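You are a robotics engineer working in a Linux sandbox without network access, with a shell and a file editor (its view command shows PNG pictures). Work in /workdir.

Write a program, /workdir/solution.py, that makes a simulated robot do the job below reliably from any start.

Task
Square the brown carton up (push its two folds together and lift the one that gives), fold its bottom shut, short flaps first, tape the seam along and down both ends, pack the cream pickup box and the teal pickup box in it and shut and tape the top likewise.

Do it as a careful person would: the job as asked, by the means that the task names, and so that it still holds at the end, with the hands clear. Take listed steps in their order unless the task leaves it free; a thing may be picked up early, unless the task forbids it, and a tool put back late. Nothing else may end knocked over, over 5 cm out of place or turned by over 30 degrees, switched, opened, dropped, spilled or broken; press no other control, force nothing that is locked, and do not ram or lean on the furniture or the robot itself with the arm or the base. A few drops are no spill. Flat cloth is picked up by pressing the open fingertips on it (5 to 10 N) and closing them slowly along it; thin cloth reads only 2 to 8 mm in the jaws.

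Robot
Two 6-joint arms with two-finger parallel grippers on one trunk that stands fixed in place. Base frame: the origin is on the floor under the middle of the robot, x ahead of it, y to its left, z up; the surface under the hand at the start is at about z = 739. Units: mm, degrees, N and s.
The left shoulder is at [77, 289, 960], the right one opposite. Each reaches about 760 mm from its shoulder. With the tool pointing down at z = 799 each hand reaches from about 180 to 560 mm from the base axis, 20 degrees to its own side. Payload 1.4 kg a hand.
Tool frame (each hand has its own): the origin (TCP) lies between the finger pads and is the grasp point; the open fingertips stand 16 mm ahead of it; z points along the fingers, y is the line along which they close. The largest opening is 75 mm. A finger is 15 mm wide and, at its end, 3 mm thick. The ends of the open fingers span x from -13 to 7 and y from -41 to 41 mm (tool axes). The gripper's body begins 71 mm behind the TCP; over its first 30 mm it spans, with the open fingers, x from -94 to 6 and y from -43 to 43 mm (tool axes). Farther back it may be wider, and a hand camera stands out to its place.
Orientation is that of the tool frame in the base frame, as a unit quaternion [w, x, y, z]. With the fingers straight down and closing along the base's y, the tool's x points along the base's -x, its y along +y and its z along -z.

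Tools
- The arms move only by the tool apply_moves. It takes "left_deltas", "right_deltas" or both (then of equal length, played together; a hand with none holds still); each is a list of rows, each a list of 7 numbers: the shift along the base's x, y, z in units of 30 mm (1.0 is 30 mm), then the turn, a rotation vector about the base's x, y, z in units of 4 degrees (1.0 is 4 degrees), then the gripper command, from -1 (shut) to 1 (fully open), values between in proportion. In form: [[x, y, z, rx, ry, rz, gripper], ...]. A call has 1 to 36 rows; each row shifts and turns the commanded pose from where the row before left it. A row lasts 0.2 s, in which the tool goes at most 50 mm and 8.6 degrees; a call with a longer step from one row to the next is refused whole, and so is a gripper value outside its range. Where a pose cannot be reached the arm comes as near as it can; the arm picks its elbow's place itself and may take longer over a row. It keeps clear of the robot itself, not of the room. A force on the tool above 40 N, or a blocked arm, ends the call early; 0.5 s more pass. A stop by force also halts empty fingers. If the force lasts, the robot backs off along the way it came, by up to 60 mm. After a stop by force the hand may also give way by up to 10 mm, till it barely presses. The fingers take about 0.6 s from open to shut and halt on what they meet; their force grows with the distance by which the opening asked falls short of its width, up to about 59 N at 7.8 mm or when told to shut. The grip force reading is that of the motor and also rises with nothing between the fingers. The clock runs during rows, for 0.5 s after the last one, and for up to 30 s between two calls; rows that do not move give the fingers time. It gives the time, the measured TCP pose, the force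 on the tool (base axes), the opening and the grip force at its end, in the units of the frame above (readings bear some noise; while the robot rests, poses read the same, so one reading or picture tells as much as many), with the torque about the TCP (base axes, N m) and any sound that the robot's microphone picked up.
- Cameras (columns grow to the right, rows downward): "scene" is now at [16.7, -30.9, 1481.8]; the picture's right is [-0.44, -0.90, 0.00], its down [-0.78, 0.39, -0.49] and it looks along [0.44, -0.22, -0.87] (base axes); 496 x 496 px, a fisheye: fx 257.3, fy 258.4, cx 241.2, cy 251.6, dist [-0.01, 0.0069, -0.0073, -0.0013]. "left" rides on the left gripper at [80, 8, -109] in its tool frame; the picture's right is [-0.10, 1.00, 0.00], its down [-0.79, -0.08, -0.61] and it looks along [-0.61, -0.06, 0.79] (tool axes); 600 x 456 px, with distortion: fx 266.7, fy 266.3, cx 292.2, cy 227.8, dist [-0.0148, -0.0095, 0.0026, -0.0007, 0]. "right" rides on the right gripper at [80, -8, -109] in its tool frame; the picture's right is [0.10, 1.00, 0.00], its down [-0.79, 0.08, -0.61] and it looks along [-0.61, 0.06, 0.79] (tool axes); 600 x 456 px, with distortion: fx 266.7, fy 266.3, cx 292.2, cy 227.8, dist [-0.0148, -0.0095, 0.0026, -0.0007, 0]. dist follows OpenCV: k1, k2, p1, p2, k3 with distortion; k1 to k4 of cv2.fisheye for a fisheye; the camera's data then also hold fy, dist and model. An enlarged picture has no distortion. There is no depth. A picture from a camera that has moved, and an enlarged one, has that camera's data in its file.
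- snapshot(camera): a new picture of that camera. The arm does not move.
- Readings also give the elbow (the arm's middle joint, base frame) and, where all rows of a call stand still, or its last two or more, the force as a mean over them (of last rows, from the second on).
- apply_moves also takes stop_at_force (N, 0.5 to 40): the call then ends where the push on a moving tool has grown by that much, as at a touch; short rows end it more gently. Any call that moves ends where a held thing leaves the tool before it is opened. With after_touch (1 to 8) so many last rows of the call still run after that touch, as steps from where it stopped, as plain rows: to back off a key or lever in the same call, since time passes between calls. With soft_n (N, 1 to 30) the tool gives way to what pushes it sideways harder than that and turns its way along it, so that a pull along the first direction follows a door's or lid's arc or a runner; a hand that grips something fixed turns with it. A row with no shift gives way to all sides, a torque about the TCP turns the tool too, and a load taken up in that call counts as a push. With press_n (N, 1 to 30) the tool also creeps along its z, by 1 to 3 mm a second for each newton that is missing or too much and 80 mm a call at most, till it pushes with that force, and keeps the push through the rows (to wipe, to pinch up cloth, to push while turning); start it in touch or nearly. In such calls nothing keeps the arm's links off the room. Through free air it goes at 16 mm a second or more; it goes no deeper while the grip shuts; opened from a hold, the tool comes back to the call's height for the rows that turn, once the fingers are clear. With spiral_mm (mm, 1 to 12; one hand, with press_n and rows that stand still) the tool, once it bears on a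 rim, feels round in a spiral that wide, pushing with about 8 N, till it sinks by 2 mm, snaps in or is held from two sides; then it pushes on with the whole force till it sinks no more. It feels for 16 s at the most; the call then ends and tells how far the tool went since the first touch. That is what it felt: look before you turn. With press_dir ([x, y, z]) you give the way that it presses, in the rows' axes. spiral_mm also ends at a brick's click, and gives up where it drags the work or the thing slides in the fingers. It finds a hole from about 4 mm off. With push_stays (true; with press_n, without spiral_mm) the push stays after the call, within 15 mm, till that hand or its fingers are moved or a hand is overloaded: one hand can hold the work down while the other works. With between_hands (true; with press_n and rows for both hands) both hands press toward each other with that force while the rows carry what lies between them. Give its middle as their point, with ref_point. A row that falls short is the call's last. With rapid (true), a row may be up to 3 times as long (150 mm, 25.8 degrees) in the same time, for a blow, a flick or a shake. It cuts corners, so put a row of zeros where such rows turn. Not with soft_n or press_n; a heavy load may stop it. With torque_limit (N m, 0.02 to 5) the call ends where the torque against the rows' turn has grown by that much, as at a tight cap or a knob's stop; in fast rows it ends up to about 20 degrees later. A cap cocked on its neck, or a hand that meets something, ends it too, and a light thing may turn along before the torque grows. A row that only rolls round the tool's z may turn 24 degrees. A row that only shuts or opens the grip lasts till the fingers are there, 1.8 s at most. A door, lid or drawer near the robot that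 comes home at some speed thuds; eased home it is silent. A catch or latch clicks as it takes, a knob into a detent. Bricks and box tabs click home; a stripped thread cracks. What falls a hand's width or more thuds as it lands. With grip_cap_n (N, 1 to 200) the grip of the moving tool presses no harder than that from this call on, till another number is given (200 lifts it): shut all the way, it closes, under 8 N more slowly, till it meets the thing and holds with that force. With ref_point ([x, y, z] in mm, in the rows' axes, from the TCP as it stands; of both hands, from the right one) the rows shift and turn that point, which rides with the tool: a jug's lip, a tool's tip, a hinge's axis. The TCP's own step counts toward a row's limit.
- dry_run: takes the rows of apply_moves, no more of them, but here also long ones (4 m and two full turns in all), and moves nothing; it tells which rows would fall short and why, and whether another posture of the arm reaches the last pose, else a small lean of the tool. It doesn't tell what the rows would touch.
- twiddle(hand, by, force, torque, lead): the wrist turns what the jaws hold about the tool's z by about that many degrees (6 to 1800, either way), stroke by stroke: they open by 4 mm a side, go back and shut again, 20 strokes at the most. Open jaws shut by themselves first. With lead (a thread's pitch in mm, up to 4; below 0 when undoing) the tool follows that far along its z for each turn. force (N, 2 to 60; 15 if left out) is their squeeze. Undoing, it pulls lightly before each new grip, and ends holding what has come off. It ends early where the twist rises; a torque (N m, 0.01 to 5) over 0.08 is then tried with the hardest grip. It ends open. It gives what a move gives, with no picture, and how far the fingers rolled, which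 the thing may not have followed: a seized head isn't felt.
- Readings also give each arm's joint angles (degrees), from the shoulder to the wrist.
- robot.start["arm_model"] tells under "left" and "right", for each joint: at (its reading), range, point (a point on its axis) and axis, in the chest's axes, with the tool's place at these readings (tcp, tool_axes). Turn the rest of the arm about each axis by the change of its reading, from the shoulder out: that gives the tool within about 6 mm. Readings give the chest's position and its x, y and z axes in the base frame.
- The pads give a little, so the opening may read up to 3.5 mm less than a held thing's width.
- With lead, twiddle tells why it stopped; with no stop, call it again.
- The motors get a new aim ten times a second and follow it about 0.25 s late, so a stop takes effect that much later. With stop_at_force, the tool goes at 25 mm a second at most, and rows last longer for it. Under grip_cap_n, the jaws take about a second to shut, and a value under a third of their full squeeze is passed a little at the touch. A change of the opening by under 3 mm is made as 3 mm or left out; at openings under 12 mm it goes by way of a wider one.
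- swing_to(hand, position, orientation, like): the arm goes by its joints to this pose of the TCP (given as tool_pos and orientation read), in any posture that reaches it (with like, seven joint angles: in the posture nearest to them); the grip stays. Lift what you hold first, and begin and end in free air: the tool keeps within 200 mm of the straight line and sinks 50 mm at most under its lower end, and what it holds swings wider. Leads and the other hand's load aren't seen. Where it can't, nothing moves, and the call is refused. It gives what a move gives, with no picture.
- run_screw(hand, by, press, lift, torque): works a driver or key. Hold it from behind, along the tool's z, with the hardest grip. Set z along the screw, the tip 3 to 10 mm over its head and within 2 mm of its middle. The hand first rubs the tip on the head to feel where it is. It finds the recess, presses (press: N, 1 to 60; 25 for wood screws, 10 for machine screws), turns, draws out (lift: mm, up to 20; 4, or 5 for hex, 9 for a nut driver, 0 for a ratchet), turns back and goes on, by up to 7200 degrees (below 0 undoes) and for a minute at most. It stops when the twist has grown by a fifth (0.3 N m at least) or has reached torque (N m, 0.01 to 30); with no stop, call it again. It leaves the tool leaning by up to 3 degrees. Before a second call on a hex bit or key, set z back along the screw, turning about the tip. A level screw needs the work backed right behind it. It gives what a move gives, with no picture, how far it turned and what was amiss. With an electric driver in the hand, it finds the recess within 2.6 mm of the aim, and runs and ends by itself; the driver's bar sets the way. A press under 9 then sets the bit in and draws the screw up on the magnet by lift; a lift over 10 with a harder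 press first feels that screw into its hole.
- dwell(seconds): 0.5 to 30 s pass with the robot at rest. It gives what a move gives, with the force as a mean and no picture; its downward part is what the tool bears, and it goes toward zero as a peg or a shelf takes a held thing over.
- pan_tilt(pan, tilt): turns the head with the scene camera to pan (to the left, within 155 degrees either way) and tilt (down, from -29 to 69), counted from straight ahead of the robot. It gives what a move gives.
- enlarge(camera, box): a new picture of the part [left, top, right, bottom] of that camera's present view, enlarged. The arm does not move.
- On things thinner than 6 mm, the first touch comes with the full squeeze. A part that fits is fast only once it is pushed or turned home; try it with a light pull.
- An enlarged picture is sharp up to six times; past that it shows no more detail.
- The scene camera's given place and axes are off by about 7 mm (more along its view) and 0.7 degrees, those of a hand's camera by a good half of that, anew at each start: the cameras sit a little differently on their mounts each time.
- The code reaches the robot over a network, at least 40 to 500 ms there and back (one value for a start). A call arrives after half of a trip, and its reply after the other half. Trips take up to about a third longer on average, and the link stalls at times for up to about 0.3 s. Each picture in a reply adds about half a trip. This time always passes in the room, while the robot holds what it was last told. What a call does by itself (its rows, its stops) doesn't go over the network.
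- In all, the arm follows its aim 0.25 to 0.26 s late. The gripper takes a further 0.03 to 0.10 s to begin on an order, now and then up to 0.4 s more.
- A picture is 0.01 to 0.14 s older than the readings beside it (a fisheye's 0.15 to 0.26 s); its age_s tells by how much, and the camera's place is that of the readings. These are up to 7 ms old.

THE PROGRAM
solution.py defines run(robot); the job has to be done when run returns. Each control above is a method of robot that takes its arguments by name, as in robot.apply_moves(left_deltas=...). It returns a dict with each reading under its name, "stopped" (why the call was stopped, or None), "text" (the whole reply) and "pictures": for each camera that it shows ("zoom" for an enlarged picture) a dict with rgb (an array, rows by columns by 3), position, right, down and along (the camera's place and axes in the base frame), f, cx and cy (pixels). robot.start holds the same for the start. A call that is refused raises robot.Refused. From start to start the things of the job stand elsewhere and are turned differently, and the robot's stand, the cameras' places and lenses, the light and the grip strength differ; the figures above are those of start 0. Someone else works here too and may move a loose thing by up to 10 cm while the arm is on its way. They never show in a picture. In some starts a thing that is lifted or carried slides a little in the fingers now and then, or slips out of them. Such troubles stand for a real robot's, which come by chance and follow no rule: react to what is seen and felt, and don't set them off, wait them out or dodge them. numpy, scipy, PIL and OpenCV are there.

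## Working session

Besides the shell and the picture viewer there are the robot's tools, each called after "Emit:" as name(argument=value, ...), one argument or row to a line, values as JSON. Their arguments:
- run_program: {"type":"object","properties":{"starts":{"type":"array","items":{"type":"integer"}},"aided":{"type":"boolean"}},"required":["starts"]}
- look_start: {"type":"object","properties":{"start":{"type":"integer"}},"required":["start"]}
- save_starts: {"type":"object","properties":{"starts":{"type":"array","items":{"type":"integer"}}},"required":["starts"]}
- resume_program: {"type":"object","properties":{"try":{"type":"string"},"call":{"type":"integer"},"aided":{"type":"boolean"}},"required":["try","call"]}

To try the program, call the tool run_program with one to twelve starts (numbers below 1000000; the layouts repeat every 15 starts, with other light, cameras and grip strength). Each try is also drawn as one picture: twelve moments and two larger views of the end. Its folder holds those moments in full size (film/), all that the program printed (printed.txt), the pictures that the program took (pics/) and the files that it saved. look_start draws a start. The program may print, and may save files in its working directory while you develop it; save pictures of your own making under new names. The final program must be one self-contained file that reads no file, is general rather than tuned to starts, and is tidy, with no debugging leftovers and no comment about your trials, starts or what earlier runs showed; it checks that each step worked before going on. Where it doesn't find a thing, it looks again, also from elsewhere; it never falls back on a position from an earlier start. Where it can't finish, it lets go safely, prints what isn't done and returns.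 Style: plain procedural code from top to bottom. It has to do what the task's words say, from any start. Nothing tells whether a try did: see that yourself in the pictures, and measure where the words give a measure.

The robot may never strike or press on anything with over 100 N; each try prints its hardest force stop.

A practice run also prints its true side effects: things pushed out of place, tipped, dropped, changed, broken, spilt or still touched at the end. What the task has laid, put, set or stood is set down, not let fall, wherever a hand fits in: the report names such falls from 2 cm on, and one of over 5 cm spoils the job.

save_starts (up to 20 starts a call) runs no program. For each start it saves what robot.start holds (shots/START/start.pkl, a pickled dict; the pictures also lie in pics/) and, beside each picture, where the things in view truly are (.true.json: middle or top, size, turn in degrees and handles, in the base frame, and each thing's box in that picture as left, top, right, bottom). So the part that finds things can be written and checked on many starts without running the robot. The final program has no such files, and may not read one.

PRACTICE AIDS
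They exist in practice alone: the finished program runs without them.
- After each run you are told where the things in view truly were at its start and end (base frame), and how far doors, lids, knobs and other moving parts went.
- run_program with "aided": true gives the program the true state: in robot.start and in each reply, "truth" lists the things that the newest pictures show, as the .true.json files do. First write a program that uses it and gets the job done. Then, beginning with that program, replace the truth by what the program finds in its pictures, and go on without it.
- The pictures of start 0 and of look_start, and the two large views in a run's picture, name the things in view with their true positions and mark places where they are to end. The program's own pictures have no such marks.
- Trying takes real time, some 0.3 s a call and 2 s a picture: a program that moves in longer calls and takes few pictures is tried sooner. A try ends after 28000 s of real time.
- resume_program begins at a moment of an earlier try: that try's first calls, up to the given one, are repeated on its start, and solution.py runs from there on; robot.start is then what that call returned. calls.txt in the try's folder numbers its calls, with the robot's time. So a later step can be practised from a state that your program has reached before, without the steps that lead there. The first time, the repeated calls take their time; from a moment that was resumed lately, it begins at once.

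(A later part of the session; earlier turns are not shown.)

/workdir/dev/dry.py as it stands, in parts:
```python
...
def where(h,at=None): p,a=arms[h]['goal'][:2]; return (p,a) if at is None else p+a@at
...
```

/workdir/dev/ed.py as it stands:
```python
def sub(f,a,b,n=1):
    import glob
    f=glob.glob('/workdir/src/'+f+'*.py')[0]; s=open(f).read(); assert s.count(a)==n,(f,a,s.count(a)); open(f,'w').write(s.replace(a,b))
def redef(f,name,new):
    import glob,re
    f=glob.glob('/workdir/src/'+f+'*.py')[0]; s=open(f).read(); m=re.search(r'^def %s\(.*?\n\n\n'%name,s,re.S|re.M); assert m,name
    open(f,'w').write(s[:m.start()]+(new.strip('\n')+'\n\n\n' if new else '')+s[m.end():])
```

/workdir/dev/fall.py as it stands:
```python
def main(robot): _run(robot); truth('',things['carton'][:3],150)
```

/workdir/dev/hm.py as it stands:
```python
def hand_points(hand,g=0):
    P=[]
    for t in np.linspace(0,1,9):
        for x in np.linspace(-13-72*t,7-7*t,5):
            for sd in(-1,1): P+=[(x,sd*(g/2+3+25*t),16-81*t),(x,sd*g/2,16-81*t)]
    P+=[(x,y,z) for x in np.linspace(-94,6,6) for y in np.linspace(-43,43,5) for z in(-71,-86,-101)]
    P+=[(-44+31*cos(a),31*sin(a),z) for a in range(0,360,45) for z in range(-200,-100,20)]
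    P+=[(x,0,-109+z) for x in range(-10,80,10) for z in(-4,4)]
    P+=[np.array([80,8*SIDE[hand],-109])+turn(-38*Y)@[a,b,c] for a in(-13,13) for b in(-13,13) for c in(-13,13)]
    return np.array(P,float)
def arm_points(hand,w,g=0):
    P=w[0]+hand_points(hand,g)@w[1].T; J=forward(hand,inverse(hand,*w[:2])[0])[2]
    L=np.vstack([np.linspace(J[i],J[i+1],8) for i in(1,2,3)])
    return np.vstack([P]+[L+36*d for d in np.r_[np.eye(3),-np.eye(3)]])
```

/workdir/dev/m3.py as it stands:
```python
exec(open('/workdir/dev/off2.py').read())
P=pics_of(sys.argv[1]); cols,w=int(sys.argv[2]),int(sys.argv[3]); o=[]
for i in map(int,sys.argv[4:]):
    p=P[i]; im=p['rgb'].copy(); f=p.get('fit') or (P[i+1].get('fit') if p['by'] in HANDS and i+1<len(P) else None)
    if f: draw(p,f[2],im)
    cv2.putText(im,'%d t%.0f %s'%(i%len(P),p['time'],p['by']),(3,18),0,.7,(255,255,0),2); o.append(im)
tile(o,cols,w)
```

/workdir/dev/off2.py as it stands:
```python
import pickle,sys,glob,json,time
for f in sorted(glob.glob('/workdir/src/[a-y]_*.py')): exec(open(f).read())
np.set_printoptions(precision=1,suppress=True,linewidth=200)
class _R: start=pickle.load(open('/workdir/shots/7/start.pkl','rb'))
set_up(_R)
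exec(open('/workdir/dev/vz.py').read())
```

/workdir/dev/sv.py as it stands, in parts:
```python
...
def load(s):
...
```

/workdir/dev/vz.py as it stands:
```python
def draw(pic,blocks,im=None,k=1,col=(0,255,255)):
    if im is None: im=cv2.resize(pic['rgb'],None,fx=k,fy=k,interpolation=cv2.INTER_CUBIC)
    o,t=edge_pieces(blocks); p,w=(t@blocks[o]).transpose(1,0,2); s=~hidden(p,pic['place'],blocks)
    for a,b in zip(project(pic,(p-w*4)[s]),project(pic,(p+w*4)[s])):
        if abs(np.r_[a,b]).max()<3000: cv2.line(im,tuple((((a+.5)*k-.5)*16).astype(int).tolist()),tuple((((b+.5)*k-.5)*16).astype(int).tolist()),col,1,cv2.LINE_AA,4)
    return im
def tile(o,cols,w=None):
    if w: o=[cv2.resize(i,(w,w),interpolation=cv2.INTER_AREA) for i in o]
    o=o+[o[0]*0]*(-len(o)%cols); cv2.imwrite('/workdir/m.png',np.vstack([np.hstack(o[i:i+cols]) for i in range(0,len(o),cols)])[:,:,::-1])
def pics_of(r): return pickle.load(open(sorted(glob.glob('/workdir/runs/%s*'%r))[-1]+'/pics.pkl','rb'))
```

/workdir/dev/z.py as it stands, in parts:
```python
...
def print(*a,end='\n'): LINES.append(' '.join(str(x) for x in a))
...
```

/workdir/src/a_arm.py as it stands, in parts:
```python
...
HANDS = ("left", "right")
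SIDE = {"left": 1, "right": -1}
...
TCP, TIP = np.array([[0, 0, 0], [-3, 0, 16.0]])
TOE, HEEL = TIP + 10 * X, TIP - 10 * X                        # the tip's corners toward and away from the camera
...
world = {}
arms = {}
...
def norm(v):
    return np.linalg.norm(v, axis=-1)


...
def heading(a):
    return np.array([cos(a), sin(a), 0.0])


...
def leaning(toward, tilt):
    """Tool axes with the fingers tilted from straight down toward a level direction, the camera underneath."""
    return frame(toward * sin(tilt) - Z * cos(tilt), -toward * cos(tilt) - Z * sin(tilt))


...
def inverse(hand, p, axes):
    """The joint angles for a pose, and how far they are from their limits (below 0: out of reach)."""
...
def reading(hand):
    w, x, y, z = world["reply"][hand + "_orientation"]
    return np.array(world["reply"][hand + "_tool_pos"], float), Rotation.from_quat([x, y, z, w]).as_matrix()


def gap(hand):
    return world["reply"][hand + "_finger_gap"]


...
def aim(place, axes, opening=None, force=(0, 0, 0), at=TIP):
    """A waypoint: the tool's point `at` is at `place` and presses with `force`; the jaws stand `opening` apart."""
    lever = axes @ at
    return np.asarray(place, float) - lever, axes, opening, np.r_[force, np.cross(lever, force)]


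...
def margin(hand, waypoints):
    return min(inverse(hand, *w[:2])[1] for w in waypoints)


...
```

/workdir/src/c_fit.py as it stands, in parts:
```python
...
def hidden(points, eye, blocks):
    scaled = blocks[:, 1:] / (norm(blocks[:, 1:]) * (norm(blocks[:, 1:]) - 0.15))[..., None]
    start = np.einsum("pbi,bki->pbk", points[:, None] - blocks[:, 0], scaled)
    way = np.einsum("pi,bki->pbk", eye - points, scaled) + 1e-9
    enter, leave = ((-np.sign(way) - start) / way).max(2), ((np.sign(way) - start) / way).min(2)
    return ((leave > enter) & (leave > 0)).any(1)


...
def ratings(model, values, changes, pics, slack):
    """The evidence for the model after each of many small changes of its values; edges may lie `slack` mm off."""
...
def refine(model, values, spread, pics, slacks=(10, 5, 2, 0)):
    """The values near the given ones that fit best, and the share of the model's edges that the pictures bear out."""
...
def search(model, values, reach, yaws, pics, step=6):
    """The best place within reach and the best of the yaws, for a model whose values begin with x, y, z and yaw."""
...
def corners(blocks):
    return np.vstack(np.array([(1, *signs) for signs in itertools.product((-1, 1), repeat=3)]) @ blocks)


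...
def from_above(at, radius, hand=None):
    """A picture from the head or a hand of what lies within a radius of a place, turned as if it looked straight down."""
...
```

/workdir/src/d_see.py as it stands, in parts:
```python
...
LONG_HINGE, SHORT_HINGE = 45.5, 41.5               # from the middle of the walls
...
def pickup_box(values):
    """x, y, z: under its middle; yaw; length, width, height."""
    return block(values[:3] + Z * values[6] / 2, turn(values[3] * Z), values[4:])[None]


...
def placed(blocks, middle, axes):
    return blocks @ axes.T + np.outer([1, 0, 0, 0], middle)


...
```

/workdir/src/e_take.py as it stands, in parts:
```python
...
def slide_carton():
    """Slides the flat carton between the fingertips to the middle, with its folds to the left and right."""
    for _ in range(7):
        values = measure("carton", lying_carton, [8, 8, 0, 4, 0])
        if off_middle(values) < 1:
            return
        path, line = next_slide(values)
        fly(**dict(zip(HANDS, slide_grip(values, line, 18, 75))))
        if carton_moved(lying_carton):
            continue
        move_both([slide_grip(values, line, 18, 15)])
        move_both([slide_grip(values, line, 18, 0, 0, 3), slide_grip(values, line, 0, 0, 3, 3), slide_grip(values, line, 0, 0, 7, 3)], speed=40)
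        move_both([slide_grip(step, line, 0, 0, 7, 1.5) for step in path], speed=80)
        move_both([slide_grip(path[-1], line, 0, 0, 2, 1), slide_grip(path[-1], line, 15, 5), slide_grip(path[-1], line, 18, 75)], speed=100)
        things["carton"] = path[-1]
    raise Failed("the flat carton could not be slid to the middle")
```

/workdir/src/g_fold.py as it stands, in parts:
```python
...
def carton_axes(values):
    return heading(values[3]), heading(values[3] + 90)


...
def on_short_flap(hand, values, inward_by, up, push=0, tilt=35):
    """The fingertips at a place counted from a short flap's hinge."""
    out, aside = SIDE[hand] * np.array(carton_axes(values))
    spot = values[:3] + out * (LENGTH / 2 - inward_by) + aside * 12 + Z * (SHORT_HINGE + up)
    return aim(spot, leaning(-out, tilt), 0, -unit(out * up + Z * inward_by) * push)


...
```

```bash
cd /workdir; for s in 0 1; do echo == $s; cut -c1-170 runs/070_start$s/lines.txt | sed 's/standing_/S/;s/lying_car/L/'; done
```

```text
== 0
{'leaflet': array([502.,  74., 739.,  -1.,  30.]), 'carton': array([290., 135., 738., -74.,   2.]), 'gun': array([321., 388., 736.,  -4.]), 'teal box': array([ 411., -277
> t46 make_room 
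> t46 shift_thing gun
t83 #7 lying_gun 319 388 738 -4 0.53 
t97 #8 lying_gun 324 467 737 -34 0.50 
> t101 shift_thing cream box
t105 #11 pickup_bo 265 -188 739 6 97 52 35 0.64 
t120 #12 pickup_bo 296 -322 738 -2 97 52 35 0.11 
t124 #13 pickup_bo 262 -261 738 7 97 52 35 0.63 
> t127 slide_carton 
t127 #14 L 290 137 738 -74 2 0.31 
t132 #15 L 291 137 738 -74 5 0.32 
t142 #16 L 338 84 738 -89 2 0.38 
t145 #17 L 338 84 738 -89 3 0.40 
t154 #18 L 342 71 738 -90 2 0.38 
t159 #20 L 340 70 738 -90 5 0.40 
> t159 part_layers 
t167 #21 L 340 70 738 -90 5 0.39 
t187 #23 L 342 74 738 -90 24 0.35 lw=22
> t187 overbend 
t196 #24 L 342 75 738 -90 24 0.37 lw=22
t226 #26 L 346 65 738 -90 93 0.37 lw=90
> t226 raise_near_end 
t235 #27 L 345 70 738 -90 91 0.39 lw=90
t254 #29 S 354 10 854 91 87 -0 -1 8 -0 -1 -3 -2 2 0.39 lw=87
> t254 fold_short_flaps 
t261 #30 S 354 10 854 91 87 -0 -2 8 -0 -1 -3 -2 2 0.38 lw=87
  !! t271 left hand : row 2 (row 2: the arm would meet the other arm; short by 11.0 mm and 2.0 degrees)
  !! t271 right hand : row 2 (row 2: the arm would meet the other arm; short by 8.0 mm and 2.0 degrees)
t275 #31 S 465 -13 854 89 88 86 88 13 -1 -1 -3 -3 3 0.25 lbf=97 lw=88 rbf=98
t275 #32 S 465 -17 854 88 86 84 10 13 0 -2 -4 -6 3 0.23 lbf=97 lw=88 rbf=98
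> t275 carry_by_end_walls 
t282 #33 S 466 -16 854 88 83 82 10 14 -0 -3 -4 -8 2 0.27 lbf=97 lw=88 rbf=98
t297 #34 S 466 -17 854 88 83 82 10 14 1 -3 -5 -7 3 0.29 lbf=97 lw=92 rbf=97
> t297 carry_by_end_walls 
t302 #35 S 466 -17 854 88 82 81 10 13 1 -3 -5 -7 3 0.27 lbf=97 lw=92 rbf=97
t317 #36 S 466 -17 854 89 82 81 10 13 1 -2 -5 -8 3 0.29 bbf=23 lbf=96 lw=91 rbf=97
> t317 carry_by_end_walls 
t322 #37 S 466 -17 854 89 82 80 10 13 1 -3 -5 -8 3 0.28 bbf=23 lbf=96 lw=91 rbf=97
t337 #38 S 466 -16 854 88 82 80 10 13 1 -3 -5 -8 2 0.30 bbf=26 lbf=96 lw=92 rbf=97
> t337 carry_by_end_walls 
t342 #39 S 466 -16 854 88 82 79 10 13 1 -3 -5 -8 2 0.27 bbf=26 lbf=96 lw=92 rbf=97
t357 #40 S 466 -16 854 88 82 78 10 11 1 -3 -5 -8 3 0.29 bbf=27 lbf=96 lw=92 rbf=97
> t357 carry_by_end_walls 
t362 #41 S 466 -17 854 88 82 79 10 11 1 -3 -5 -7 3 0.27 bbf=27 lbf=96 lw=92 rbf=97
t377 #42 S 466 -16 854 88 82 78 9 11 0 -3 -5 -8 3 0.29 bbf=28 lbf=96 lw=92 rbf=97
> t377 carry_by_end_walls 
t382 #43 S 466 -17 854 88 82 79 10 11 0 -3 -6 -7 3 0.27 bbf=28 lbf=96 lw=92 rbf=97
t397 #44 S 466 -16 854 88 82 79 10 12 1 -3 -6 -8 3 0.30 bbf=28 lbf=96 lw=92 rbf=97
Stopped, because the carton could not be turned. Not done: shutting and taping its bottom; packing the boxes; shutting and taping its top; putting the tape gun back.
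> t397 give_up 
  T  bbf=28 lbf=96 lw=92 rbf=97 C [176 244 855] yaw -90.0 tilt 90
== 1
{'leaflet': array([637., -24., 738.,  -6.,  30.]), 'carton': array([454.,  -1., 739., 178.,   2.]), 'gun': array([339., 396., 740., -38.]), 'teal box': array([ 482., -297
> t47 make_room 
> t47 shift_thing gun
t85 #7 lying_gun 341 395 741 -39 0.51 
t99 #8 lying_gun 302 464 740 -29 0.49 
> t103 slide_carton 
t103 #11 L 454 1 739 178 2 0.34 
t108 #12 L 454 1 739 177 3 0.34 
  !! t116 stopped in row 11 (right hand): the force on the tool passed its limit at 44 N (the readings are from after the stop); the commanded pose is now the measured on
t119 #13 L 469 61 739 220 2 0.32 
t123 #14 L 468 63 739 219 1 0.33 
  !! t127 stopped in row 3 (left hand): the force on the tool passed its limit at 40 N (the readings are from after the stop); the commanded pose is now the measured one
t133 #15 L 418 59 740 267 2 0.36 
t138 #17 L 421 60 740 267 0 0.37 
> t138 part_layers 
t146 #18 L 423 59 740 267 -0 0.33 
t167 #20 L 416 65 740 268 25 0.35 lw=22
> t167 overbend 
t176 #21 L 416 64 740 268 25 0.35 lw=22
t205 #23 L 419 61 740 269 90 0.42 lw=90
> t205 raise_near_end 
t215 #24 L 419 62 740 268 90 0.42 lw=90
t232 #26 S 412 1 856 449 88 -0 -0 1 1 -1 -0 -0 -3 0.34 lw=88
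> t232 fold_short_flaps 
> t232 carry_by_end_walls 
!!! reach (-97, 'right', 4, array([  9.,  71.,  21., 133.,  30., -16.])) [('carry_by_end_walls', 1132), ('fly', 276)]
t239 #27 S 412 2 856 449 89 -0 -1 1 1 -1 -0 -0 -3 0.35 lw=88
!!! reach (-65, 'right', 0, array([ 11.,  76.,  21., 127.,  31., -14.])) [('carry_by_end_walls', 1135), ('move_both', 259)]
  !! t242 right hand : row 1 (row 1: joint 4 at its end (1 is at the shoulder); short by 18.0 mm and 6.0 degrees)
!!! reach (-40, 'right', 2, array([ 15.,  81.,  21., 120.,  34., -10.])) [('carry_by_end_walls', 1136), ('move_both', 259)]
!!! reach (-59, 'left', 4, array([-40.,  14., 142., -16., -37., 177.])) [('carry_by_end_walls', 1137), ('move_both', 259)]
!!! reach (-57, 'right', 3, array([  35.,   41.,   87.,   52.,   53., -175.])) [('carry_by_end_walls', 1137), ('move_both', 259)]
  !! t254 right hand : row 32 (row 32: the arm would meet the other arm; short by 5.0 mm and 0.0 degrees)
  !! t254 stopped in row 33 (right hand): the arm was blocked (forearm on the other arm); the commanded pose is now the measured one
t263 #28 S 501 -81 856 84 86 1 6 5 0 0 1 2 -3 0.25 lbf=19 lw=82
> t263 carry_by_end_walls 
!!! reach (-19, 'right', 4, array([-13.,  59.,  26., 107.,  45., -15.])) [('carry_by_end_walls', 1132), ('fly', 276)]
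t267 #29 S 501 -81 856 84 86 0 6 5 -0 0 1 3 -3 0.23 lbf=19 lw=84
  !! t270 right hand : row 1 (row 1: joint 4 at its end (1 is at the shoulder); short by 7.0 mm and 3.0 degrees)
t285 #30 S 500 -81 856 84 86 0 6 6 -2 1 1 4 -3 0.20 lbf=20 lw=78
t289 #31 S 500 -81 856 84 86 1 7 6 -0 1 1 3 -3 0.20 lbf=20 lw=82
t292 #32 S 500 -80 856 84 86 1 7 6 0 0 1 4 -5 0.20 lbf=20 lw=82
Stopped, because the carton was lost from sight. Not done: shutting and taping its bottom; packing the boxes; shutting and taping its top; putting the tape gun back.
> t296 give_up 
  T  lbf=20 lw=82 
```

```bash
cd /workdir; cat > dev/L.sh <<'E'
#!/bin/bash
# L.sh run [from-regex] [width]
sed -n "/${2:-.}/,\$p" /workdir/runs/$1/lines.txt | sed 's/standing_/S/;s/lying_car/L/;s/(the readings are.*//;s/(1 is at the shoulder)//;s/array//g;s/  */ /g' | cut -c1-${3:-150}
E
chmod +x dev/L.sh; for s in 2 3; do echo == $s; dev/L.sh 070_start$s; done; cat dev/lg2.py
```

```text
== 2
{'leaflet': ([641., 129., 740., 6., 30.]), 'carton': ([434., 171., 745., -96., 2.]), 'gun': ([355., 501., 742., 7.]), 'teal box': ([ 465., -114., 742.
> t41 make_room 
> t41 shift_thing gun
t77 #7 lying_gun 360 499 744 8 0.54 
t91 #8 lying_gun 357 500 743 -34 0.53 
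> t94 shift_thing cream box
t98 #10 pickup_bo 411 -252 741 -10 99 54 34 0.86 
t112 #11 pickup_bo 497 -344 742 -17 99 54 34 0.39 
t115 #12 pickup_bo 577 -407 742 23 99 54 34 0.16 
t117 #13 pickup_bo 403 -295 742 -9 99 54 34 0.74 
t120 #14 pickup_bo 505 -350 743 -18 99 54 34 0.42 
t123 #15 pickup_bo 581 -405 743 23 99 54 34 0.22 
t126 #16 pickup_bo 403 -295 743 -9 99 54 34 0.76 
t128 #17 pickup_bo 402 -295 743 -9 99 54 34 0.88 
t142 #18 pickup_bo 524 -351 742 -14 99 54 34 0.31 
t145 #19 pickup_bo 394 -482 742 -60 99 54 34 0.10 
t148 #20 pickup_bo 408 -295 742 -9 99 54 34 0.76 
t150 #21 pickup_bo 503 -353 742 -17 99 54 34 0.38 
t153 #22 pickup_bo 583 -416 743 30 99 54 34 0.23 
t156 #23 pickup_bo 407 -294 743 -9 99 54 34 0.72 
t159 #24 pickup_bo 408 -294 743 -9 99 54 34 0.87 
t173 #25 pickup_bo 405 -291 742 -9 99 54 34 0.87 
> t175 shift_thing teal box
t179 #27 pickup_bo 465 -116 742 -1 98 53 34 0.83 
t195 #28 pickup_bo 409 -386 741 -41 98 53 34 0.18 
t198 #29 pickup_bo 542 -257 741 -0 98 53 34 0.84 
> t201 slide_carton 
t201 #30 L 432 172 745 -96 2 0.35 
t206 #31 L 430 172 745 -96 2 0.36 
t215 #32 L 428 60 742 -90 2 0.39 
t220 #34 L 427 60 742 -90 4 0.43 
> t220 part_layers 
t228 #35 L 427 60 742 -90 4 0.42 
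t248 #37 L 425 62 742 -90 21 0.41 lw=20
> t248 overbend 
t257 #38 L 424 62 742 -90 22 0.41 lw=20
t284 #40 L 428 58 742 -90 90 0.41 lw=90
> t284 raise_near_end 
t294 #41 L 430 59 742 -90 90 0.46 lw=90
!!! reach (-1, 'right', 3, ([ 29., 55., 21., 88., 26., -58.])) [('g', 1615), ('raise_near_end', 1078)]
t311 #43 S 409 -4 859 91 87 -1 -0 2 -1 -2 -0 -1 1 0.36 lw=88
> t311 fold_short_flaps 
> t311 carry_by_end_walls 
t317 #44 S 409 -3 859 91 88 -0 -0 2 -2 -2 -0 -0 1 0.35 lw=88
t329 #45 S 498 -5 859 106 84 2 1 3 0 -1 -1 -0 0 0.23 lw=65
> t329 carry_by_end_walls 
!!! reach (-41, 'right', 4, ([ -3., 64., 21., 102., 52., -17.])) [('carry_by_end_walls', 1132), ('fly', 276)]
t333 #46 S 419 12 859 123 83 1 2 3 0 0 -1 -0 0 0.22 lw=65
> t333 carry_by_end_walls 
!!! reach (-21, 'right', 0, ([ -2., 64., 21., 102., 52., -18.])) [('carry_by_end_walls', 1132), ('fly', 276)]
 !! t336 right hand : row 2 (row 2: joint 4 at its end ; short by 21.0 mm and 6.0 degrees)
t336 #47 S 420 12 859 123 83 1 1 2 -0 0 -1 -0 0 0.22 lw=65
t350 #48 S 507 19 859 110 83 1 2 2 -1 -0 -0 0 -0 0.19 lw=67
t354 #49 S 508 18 859 110 83 4 2 1 0 0 1 0 1 0.19 lw=67
t357 #50 S 508 19 859 110 83 4 2 1 -0 -0 -1 -0 1 0.18 lw=67
Stopped, because the carton was lost from sight. Not done: shutting and taping its bottom; packing the boxes; shutting and taping its top; putting the
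> t360 give_up 
 T lw=67 C [400 -41 858] yaw -32.0 tilt 90
== 3
{'leaflet': ([654., 3., 735., 9., 30.]), 'carton': ([ 487., 116., 734., -139., 2.]), 'gun': ([254., 446., 734., -17.]), 'teal box': ([ 497., -336., 73
> t60 make_room 
> t60 shift_thing gun
t99 #7 lying_gun 256 451 736 -17 0.51 
t115 #8 lying_gun 277 452 734 -27 0.48 
> t119 shift_thing cream box
t125 #11 pickup_bo 493 -205 734 -42 95 51 34 0.66 
!!! reach (-5, 'right', 1, ([ 0., 76., 21., 83., 0., 42.])) [('g', 1615), ('shift_thing', 830)]
!!! reach (-2, 'right', 0, ([ 0., 78., 21., 81., 0., 42.])) [('shift_thing', 831), ('let_go', 813)]
!!! reach (-14, 'right', 0, ([ 0., 72., 21., 87., 0., 42.])) [('shift_thing', 831), ('let_go', 817)]
t143 #12 pickup_bo 562 -270 735 -42 95 51 34 0.66 
!!! reach (-2, 'right', 0, ([-1., 69., 21., 89., -0., 38.])) [('park', 285), ('fly', 276)]
> t147 slide_carton 
t147 #13 L 487 114 734 -139 2 0.35 
t153 #14 L 487 115 734 -139 3 0.32 
t165 #15 L 452 114 735 -107 2 0.35 
t169 #16 L 450 114 735 -107 4 0.38 
t180 #17 L 423 58 735 -90 2 0.39 
t186 #19 L 421 58 735 -90 5 0.43 
> t186 part_layers 
t196 #20 L 422 58 735 -90 4 0.42 
t219 #22 L 419 66 735 -92 4 0.43 
> t219 part_layers 
t228 #23 L 420 65 735 -92 4 0.43 
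t253 #25 L 420 69 735 -92 25 0.35 lw=23
> t253 overbend 
t262 #26 L 420 69 735 -92 25 0.36 lw=23
t294 #28 L 421 65 735 -92 91 0.44 lw=91
> t294 raise_near_end 
t305 #29 L 421 65 735 -92 91 0.42 lw=91
t325 #31 S 412 5 851 89 87 -1 -0 1 -2 -0 -2 -0 -2 0.37 lw=87
> t325 fold_short_flaps 
> t325 carry_by_end_walls 
t332 #32 S 412 5 851 89 87 -1 0 1 -2 -0 -2 0 -2 0.37 lw=87
t346 #33 S 509 -5 851 104 86 2 1 3 -4 -0 -2 -1 -1 0.20 lw=65
t350 #34 S 394 -25 851 97 90 1 0 2 -2 -2 0 0 -3 0.17 lw=65
t354 #35 S 533 -10 851 96 88 1 1 1 -3 -1 -3 0 -4 0.18 lw=65
Stopped, because the carton was lost from sight. Not done: shutting and taping its bottom; packing the boxes; shutting and taping its top; putting the
> t358 give_up 
 T lw=65 C [365 -12 854] yaw -57.0 tilt 90
exec(open('/workdir/dev/off2.py').read())
d=sorted(glob.glob('/workdir/runs/%s*'%sys.argv[1]))[-1]; t0,t1=map(float,sys.argv[2:4])
for t,a,w,r,*_ in pickle.load(open(d+'/log2.pkl','rb')):
    if t0<=t<=t1:
        arms.update(a); world['reply']=r
        print(t,*[x for h in (sys.argv[4:] or HANDS) for x in (h[0],where(h,TIP).round(),'err',(where(h)[0]-a[h]['goal'][0]).round(),'F',pushing(h).round(),gap(h))])
```

```bash
cd /workdir/dev; python3 lg2.py 070_start1 107 131; python3 m3.py 070_start2 3 420 10 11 12 13 18 25; python3 - <<'E'
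exec(open('/workdir/dev/off2.py').read()); exec(open('hm.py').read())
for t,a,w,r,*_ in pickle.load(open('/workdir/runs/070_start0/log2.pkl','rb')):
    if 265<t<272:
        world['reply']=r; P=[reading(h)[0]+hand_points(h)@reading(h)[1].T for h in HANDS]; C=[a[h]['command'][0]+hand_points(h)@a[h]['command'][1].T for h in HANDS]
        arms.update(a); T=[where(h)[0]+hand_points(h)@where(h)[1].T for h in HANDS]
        print(t,[ (Q[0][:,1].min()-Q[1][:,1].max()).round() for Q in (P,C,T)])
E
```

```text
108.5 l [392. 151. 814.] err [1. 2. 1.] F [-0. -0.  1.] 0.0 r [ 377. -143.  809.] err [-1. -3. -4.] F [-0. -0.  3.] 0.0
108.5 l [392. 151. 814.] err [1. 2. 1.] F [-0. -0.  1.] 0.0 r [ 377. -142.  809.] err [-2. -2. -4.] F [ 0.  0. -0.] 0.0
111.2 l [391. 150. 755.] err [1. 2. 2.] F [-0. -0. -0.] 0.0 r [ 380. -137.  754.] err [1. 3. 1.] F [ 0. -0. -1.] 0.0
113.2 l [385. 137. 744.] err [-4.  6.  6.] F [ 1. -8. -7.] 0.0 r [ 374. -120.  743.] err [-5.  2.  5.] F [ 2.  7. -7.] 0.0
116.1 l [353. 138. 744.] err [-0. -0. -0.] F [ 0. -0. -0.] 0.0 r [ 371. -125.  744.] err [ 0. -0.  0.] F [-0. -0.  0.] 0.0
119.0 l [296.  79. 812.] err [  3. -11.  -1.] F [-0.  2.  2.] 0.0 r [ 507. -103.  808.] err [ 6.  4. -7.] F [-7. -3.  8.] 0.0
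119.0 l [296.  79. 812.] err [  3. -11.  -1.] F [-0.  2.  2.] 0.0 r [ 507. -103.  808.] err [ 6.  4. -7.] F [-7. -3.  8.] 0.0
123.0 l [564. 138. 813.] err [ 1. -7. -2.] F [-0.  1.  2.] 0.0 r [ 268. -104.  809.] err [ 2.  9. -4.] F [-1. -2.  5.] 0.0
123.0 l [564. 138. 813.] err [ 1. -6. -2.] F [-0.  0.  0.] 0.0 r [ 268. -106.  809.] err [ 1.  7. -4.] F [-0. -0.  0.] 0.0
125.7 l [564. 146. 753.] err [-0.  1. -2.] F [-2.  1.  2.] 0.0 r [ 266. -115.  753.] err [-1. -2.  0.] F [ 0.  0. -1.] 0.0
126.8 l [563. 144. 746.] err [-0. -0. -0.] F [ 0. -0. -0.] 0.0 r [ 263. -118.  745.] err [ 0. -0.  0.] F [ 0. -0.  0.] 0.0
130.6 l [422. 167. 748.] err [11.  8.  9.] F [-0. -9. -4.] 0.0 r [ 405. -187.  746.] err [-4. 13.  6.] F [ 3.  4. -7.] 0.0
268.7 [np.float64(-3.0), np.float64(42.0), np.float64(11.0)]
270.9 [np.float64(-5.0), np.float64(-5.0), np.float64(15.0)]
```

View /workdir/m.png

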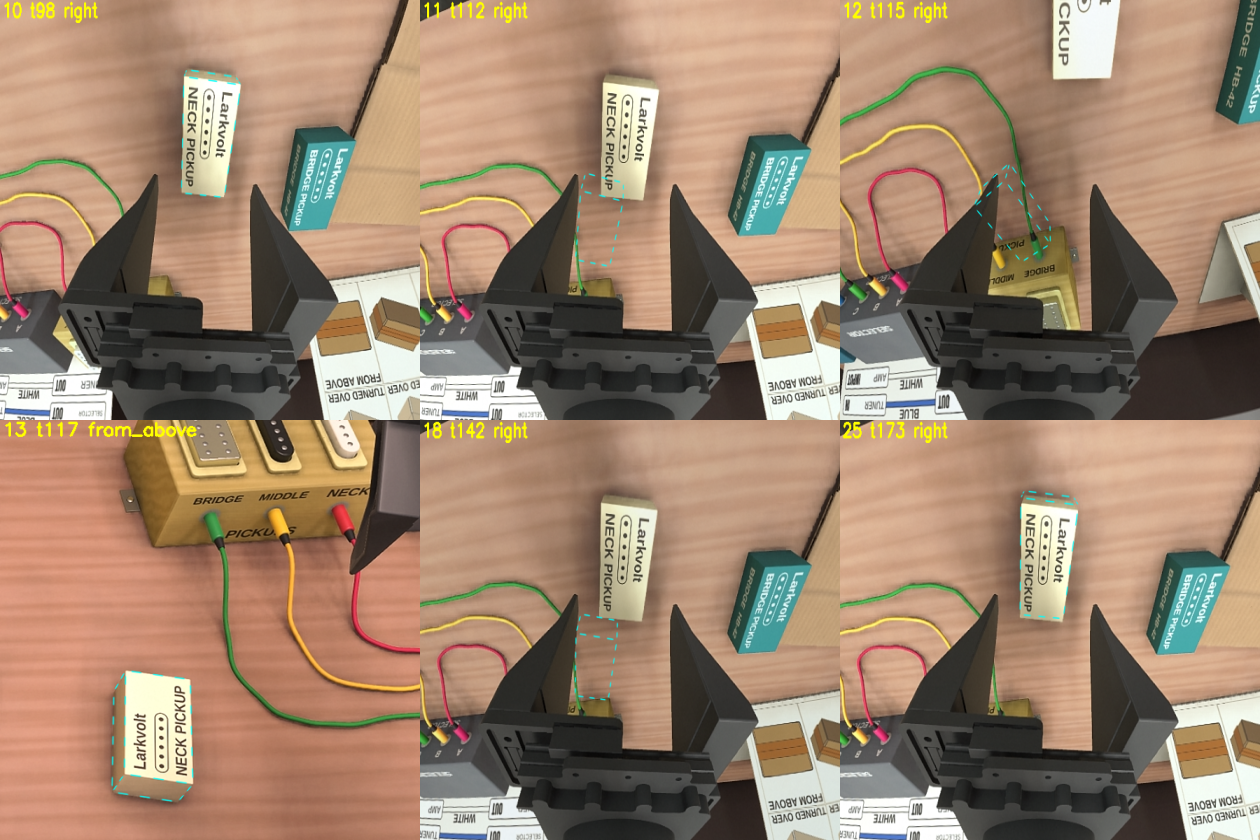

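```bash
cd /workdir/dev; cat vz.py; cat > q4.py <<'E'
exec(open('/workdir/dev/off2.py').read())
P=pics_of('070_start2'); L=pickle.load(open('/workdir/runs/070_start2/log2.pkl','rb'))
for t,a,w,r,th in L:
    if 98<t<113: world['reply']=r; arms.update(a); print(t,a['right']['goal'][0].round(),where('right')[0].round(),gap('right'),th['cream box'][:4].round())
hand_corrected=lambda p,a:p
for i in (11,18,25):
    look_from=lambda h:P[i]
    for v in ([405,-293,742,-9,99,54,34],[411,-288,742,-10,99,54,34]):
        v=np.array(v,float); pts=corners(pickup_box(v)); pic=from_above(pts.mean(0),norm(pts-pts.mean(0)).max()+90,'right')
        print(i,refine(pickup_box,v,[5,5,0,4,0,0,0],[pic]),refine(pickup_box,v,[5,5,3,4,0,0,0],[pic]),search(pickup_box,v,130,v[3]+np.arange(-45,46,5),[pic])[:4])
E
python3 q4.py | sed 's/array//g;s/np.float64//g;s/  */ /g'
```

```text
def draw(pic,blocks,im=None,k=1,col=(0,255,255)):
    if im is None: im=cv2.resize(pic['rgb'],None,fx=k,fy=k,interpolation=cv2.INTER_CUBIC)
    o,t=edge_pieces(blocks); p,w=(t@blocks[o]).transpose(1,0,2); s=~hidden(p,pic['place'],blocks)
    for a,b in zip(project(pic,(p-w*4)[s]),project(pic,(p+w*4)[s])):
        if abs(np.r_[a,b]).max()<3000: cv2.line(im,tuple((((a+.5)*k-.5)*16).astype(int).tolist()),tuple((((b+.5)*k-.5)*16).astype(int).tolist()),col,1,cv2.LINE_AA,4)
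    return im
def tile(o,cols,w=None):
    if w: o=[cv2.resize(i,(w,w),interpolation=cv2.INTER_AREA) for i in o]
    o=o+[o[0]*0]*(-len(o)%cols); cv2.imwrite('/workdir/m.png',np.vstack([np.hstack(o[i:i+cols]) for i in range(0,len(o),cols)])[:,:,::-1])
def pics_of(r): return pickle.load(open(sorted(glob.glob('/workdir/runs/%s*'%r))[-1]+'/pics.pkl','rb'))
99.6 [ 411. -252. 817.] [ 410. -255. 818.] 74.9 [ 411. -252. 741. -10.]
101.0 [ 411. -252. 772.] [ 409. -254. 773.] 74.9 [ 411. -252. 741. -10.]
104.8 [ 411. -252. 772.] [ 408. -254. 771.] 52.6 [ 411. -252. 741. -10.]
106.6 [ 404. -293. 818.] [ 402. -294. 817.] 52.6 [ 411. -252. 741. -10.]
107.6 [ 404. -293. 785.] [ 404. -296. 784.] 52.6 [ 411. -252. 741. -10.]
108.8 [ 404. -293. 773.] [ 402. -298. 773.] 52.6 [ 411. -252. 741. -10.]
110.8 [ 404. -293. 772.] [ 403. -299. 771.] 74.4 [ 411. -252. 741. -10.]
112.0 [ 404. -293. 858.] [ 400. -298. 860.] 74.4 [ 411. -252. 741. -10.]
112.0 [ 404. -293. 858.] [ 400. -298. 860.] 74.4 [ 497. -344. 742. -17.]
11 (([ 405., -293., 742., -9., 99., 54., 34.]), (0.0)) (([ 405., -293., 742., -9., 99., 54., 34.]), (0.0)) [ 491. -345. 742. -14.]
11 (([ 411., -288., 742., -10., 99., 54., 34.]), (0.0)) (([ 411., -288., 742., -10., 99., 54., 34.]), (0.0)) [ 503. -346. 742. -25.]
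18 (([ 405., -293., 742., -9., 99., 54., 34.]), (0.0)) (([ 405., -293., 742., -9., 99., 54., 34.]), (0.0)) [ 497. -345. 742. -14.]
18 (([ 411., -288., 742., -10., 99., 54., 34.]), (0.0)) (([ 411., -288., 742., -10., 99., 54., 34.]), (0.0)) [ 443. -328. 742. -20.]
25 (([ 405.2, -291.4, 742. , -8.6, 99. , 54. , 34. ]), (0.8509803921568627)) (([ 405.4, -291. , 741.8, -9.3, 99. , 54. , 34. ]), (0.869281045751634)) [ 371. -285. 742. -9.]
25 (([ 410.9, -291.3, 742. , -10. , 99. , 54. , 34. ]), (0.8457516339869281)) (([ 410.8, -291.3, 742.2, -10. , 99. , 54. , 34. ]), (0.8457516339869281)) [ 509. -346. 742. -10.]
```

```bash
cd /workdir/dev; cat > q5.py <<'E'
exec(open('/workdir/dev/off2.py').read())
L=pickle.load(open('/workdir/runs/070_start1/log2.pkl','rb'))
for t,a,w,r,th in L:
    if 110<t<117 or 125<t<131:
        world['reply']=r; arms.update(a)
        print(t,*[x for h in HANDS for x in (h[0],r[h+'_force'],inverse(h,*reading(h))[0].round(),where(h,HEEL).round(),'goal',(a[h]['goal'][0]+a[h]['goal'][1]@HEEL).round())])
        if r['stopped'] and t<117: print(r['text'])
print(w['table'],{h:(a[h]['offset'],a[h]['stand']) for h in HANDS})
E
python3 q5.py | sed 's/array//g;s/np.float64//g;s/  */ /g'
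```

```text
111.2 l [-0.1, 1.2, 0.2] [-29. 32. 117. 23. -0. 59.] [391. 141. 756.] goal [390. 139. 754.] r [-0.2, -0.8, 1.6] [ 31. 29. 120. 20. 3. -57.] [ 380. -127. 755.] goal [ 379. -130. 754.]
113.2 l [-2.7, 10.7, 8.3] [-32. 35. 115. 23. -0. 56.] [385. 127. 745.] goal [389. 121. 739.] r [-2.5, -7.7, 7.3] [ 34. 32. 117. 20. 3. -54.] [ 374. -110. 744.] goal [ 379. -112. 739.]
116.1 l [0.0, 0.2, -0.3] [-37. 32. 121. 20. 9. 33.] [356. 128. 745.] goal [356. 128. 745.] r [0.4, 0.4, 1.4] [ 34. 31. 119. 22. 5. -70.] [ 368. -115. 744.] goal [ 368. -115. 744.]
time: 116.1
left_tool_pos: [345.4, 146.9, 756.8]
left_orientation: [0.068, 0.567, 0.818, 0.075]
left_force: [0.0, 0.2, -0.3]
left_moment: [0.06, 0.0, -0.01]
left_finger_gap: 0.0
left_gripper_force: 38.1
left_joint angles: [36.9, 32.0, 0.0, 120.6, 19.9, 98.8, -33.0]
left_elbow: [188.0, 203.9, 1184.1]
right_tool_pos: [365.4, -129.9, 760.1]
right_orientation: [-0.078, 0.787, -0.612, -0.02]
right_force: [0.4, 0.4, 1.4]
right_moment: [-0.03, 0.03, -0.04]
right_finger_gap: 0.0
right_gripper_force: 0.1
right_joint angles: [33.5, 31.1, 0.0, 119.2, 21.9, 85.0, -70.4]
right_elbow: [190.1, -214.2, 1186.0]
left joints allow a turn about the tool's z of: [80.0, -160.0]
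right joints allow a turn about the tool's z of: [200.0, -40.0]
chest position: [0.0, -0.2, 960.1]
chest axes: [[1.0, 0.0, 0.0], [0.0, 1.0, 0.0], [0.0, 0.0, 1.0]]
head pan, tilt: [0.0, 62.0]
stops so far: 1, the hardest at 44 N
stopped in row 11 (right hand): the force on the tool passed its limit at 44 N (the readings are from after the stop); the commanded pose is now the measured one
125.7 l [-0.2, 1.2, -0.1] [-21. 46. 110. -15. -0. 89.] [560. 137. 752.] goal [560. 136. 754.] r [0.7, 0.2, 0.4] [ 45. 19. 135. 15. 2. -19.] [ 270. -106. 754.] goal [ 270. -104. 754.]
126.8 l [0.3, -0.3, -0.3] [-21. 47. 110. -16. -0. 89.] [559. 135. 745.] goal [559. 135. 745.] r [-0.1, 0.5, -0.5] [ 44. 21. 136. 14. 2. -19.] [ 267. -109. 746.] goal [ 267. -109. 746.]
130.6 l [-1.0, 8.9, 3.0] [-27. 35. 114. 20. 2. 60.] [422. 157. 748.] goal [410. 148. 740.] r [-2.4, -5.7, 6.2] [ 22. 31. 120. 19. 6. -68.] [ 405. -177. 747.] goal [ 410. -192. 740.]
[ -0. -0. 742.4] {'left': (([-0.2, -0.5, -0.6, -2.6, 0.7, 3.8]), ([-9.4, -0.8, 1.3])), 'right': (([ 0.9, -0.3, -0.3, -0.1, -2.7, -0.7]), ([ 4.1, 3.4, -0.8]))}
```

```bash
cd /workdir/dev
python3 - <<'E'
from ed import *
sub('c_','(leave > enter) & (leave > 0)','(leave > enter) & (leave > 0) & (enter < 0.9)')
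E
cat > q6.py <<'E'
exec(open('/workdir/dev/off2.py').read())
for r in sys.argv[1:]:
  P=pics_of(r); out=[]
  for i,p in enumerate(P):
    if 'fit' not in p: continue
    n,v,B=p['fit']; look=look_from=lambda *a:p; hand_corrected=lambda p,a:p
    pts=corners(B); pic=from_above(pts.mean(0),norm(pts-pts.mean(0)).max()+90)
    model=lambda x:placed(B,x,np.eye(3))
    e,c=ratings(model,np.zeros(3),np.array([np.zeros(3)]+[heading(a)*(8+a%7*2) for a in range(0,360,10)]),[pic],0)
    out.append('%d%s %.2f/%.2f'%(i,n[0]+n[6],e[0]/c,e[1:].mean()/c))
  print(r,'; '.join(out).replace('0.','.'))
E
python3 q6.py 070_start0 070_start2 069_start12
```

```text
070_start0 7lg .50/.14; 8lg .46/.14; 11p_ .61/.12; 12p_ .08/.08; 13p_ .58/.12; 14lc .31/.10; 15lc .30/.10; 16lc .34/.12; 17lc .37/.12; 18lc .33/.12; 20lc .36/.13; 21lc .34/.12; 23lc .34/.12; 24lc .34/.12; 26lc .32/.12; 27lc .37/.10; 29sn .36/.12; 30sn .36/.12; 31sn .21/.10; 32sn .22/.11; 33sn .25/.11; 34sn .22/.10; 35sn .26/.10; 36sn .25/.10; 37sn .25/.10; 38sn .25/.10; 39sn .25/.10; 40sn .25/.10; 41sn .25/.10; 42sn .24/.10; 43sn .25/.10; 44sn .26/.10
070_start2 7lg .52/.14; 8lg .50/.14; 10p_ .61/.12; 11p_ .13/.07; 12p_ .05/.08; 13p_ .68/.13; 14p_ .04/.06; 15p_ .11/.09; 16p_ .69/.13; 17p_ .41/.12; 18p_ .15/.08; 19p_ .07/.04; 20p_ .69/.13; 21p_ .03/.06; 22p_ .09/.08; 23p_ .67/.13; 24p_ .34/.12; 25p_ .36/.13; 27p_ .75/.14; 28p_ .05/.03; 29p_ .76/.13; 30lc .30/.12; 31lc .34/.12; 32lc .34/.13; 34lc .38/.13; 35lc .40/.13; 37lc .36/.13; 38lc .34/.13; 40lc .37/.11; 41lc .41/.11; 43sn .33/.11; 44sn .32/.11; 45sn .20/.09; 46sn .20/.10; 47sn .21/.10; 48sn .16/.07; 49sn .14/.07; 50sn .15/.07
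069_start12 0sn .31/.12; 1sn .38/.11; 2sn .40/.11; 3sn .41/.11; 4sn .36/.11; 5sn .37/.11; 6sn .39/.12; 7sn .39/.13; 8sn .39/.13; 9sn .36/.11; 10sn .35/.11; 11sn .36/.11; 12sn .39/.11; 13sn .39/.11; 14sn .40/.12; 15sn .40/.12; 16sn .43/.11; 17sn .43/.11; 18sn .42/.12; 19sn .37/.12; 20lg .54/.12; 27sn .27/.09; 28sn .32/.10
```

```bash
cd /workdir/dev; cat > q3.py <<'E'
exec(open('dry.py').read())
arc=[(-30,110),(-30,120),(-30,55),(8, 55, 4), (38, 50, 4), (55, 30, 4), (61, 0, 4), (53, -28, 4,38), (41, -45, 4, 31), (25, -52, 4, 18), (9, -55, 4, 9),(30,70)]
def pinch(h,v,up,t):
    out,_=SIDE[h]*np.array(carton_axes(v)); ax=leaning(heading(v[3]-90),t)
    return aim(v[:3]+out*102+heading(v[3]+90)*20+Z*(SHORT_HINGE+50+up),ax,at=TCP)
for yaw in (60,90,115):
  for x in (290,340,385,430,480):
    o=[]
    for y in (-100,-50,0,50,100):
        v=np.array([x,y,735+116.5,yaw]); o.append('%4d/%d'%(min(margin(h,[on_short_flap(h,v,*s) for s in arc]) for h in HANDS),min(margin(h,[pinch(h,v,u,30) for u in (0,60)]) for h in HANDS)))
    print(yaw,x,*o)
E
python3 q3.py
```

```text
60 290    0/9   -2/7   -5/5  -10/2  -15/-3
60 340  -13/17  -11/14  -13/10  -17/5  -21/-1
60 385  -26/22  -13/17  -25/13  -31/7  -34/0
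60 430  -62/24  -49/20  -40/14  -35/7  -34/-2
60 480 -103/-5  -91/20  -83/14  -78/5  -77/-4
90 290    3/22   11/25   18/28   11/25    2/22
90 340    3/24   10/28   16/31   10/28    3/24
90 385    1/24    7/29   13/33    9/29    2/24
90 430   -2/23    2/29    7/33    5/29    0/23
90 480  -14/17   -8/26   -5/31   -1/26  -14/17
115 290  -12/1   -7/6   -2/9    1/11    3/13
115 340  -18/3  -14/9  -10/14   -8/17  -10/21
115 385  -33/4  -23/12  -24/17  -15/21  -28/25
115 430  -36/3  -37/12  -42/18  -51/23  -64/28
115 480  -79/-4  -80/10  -85/18  -93/24 -105/8
```

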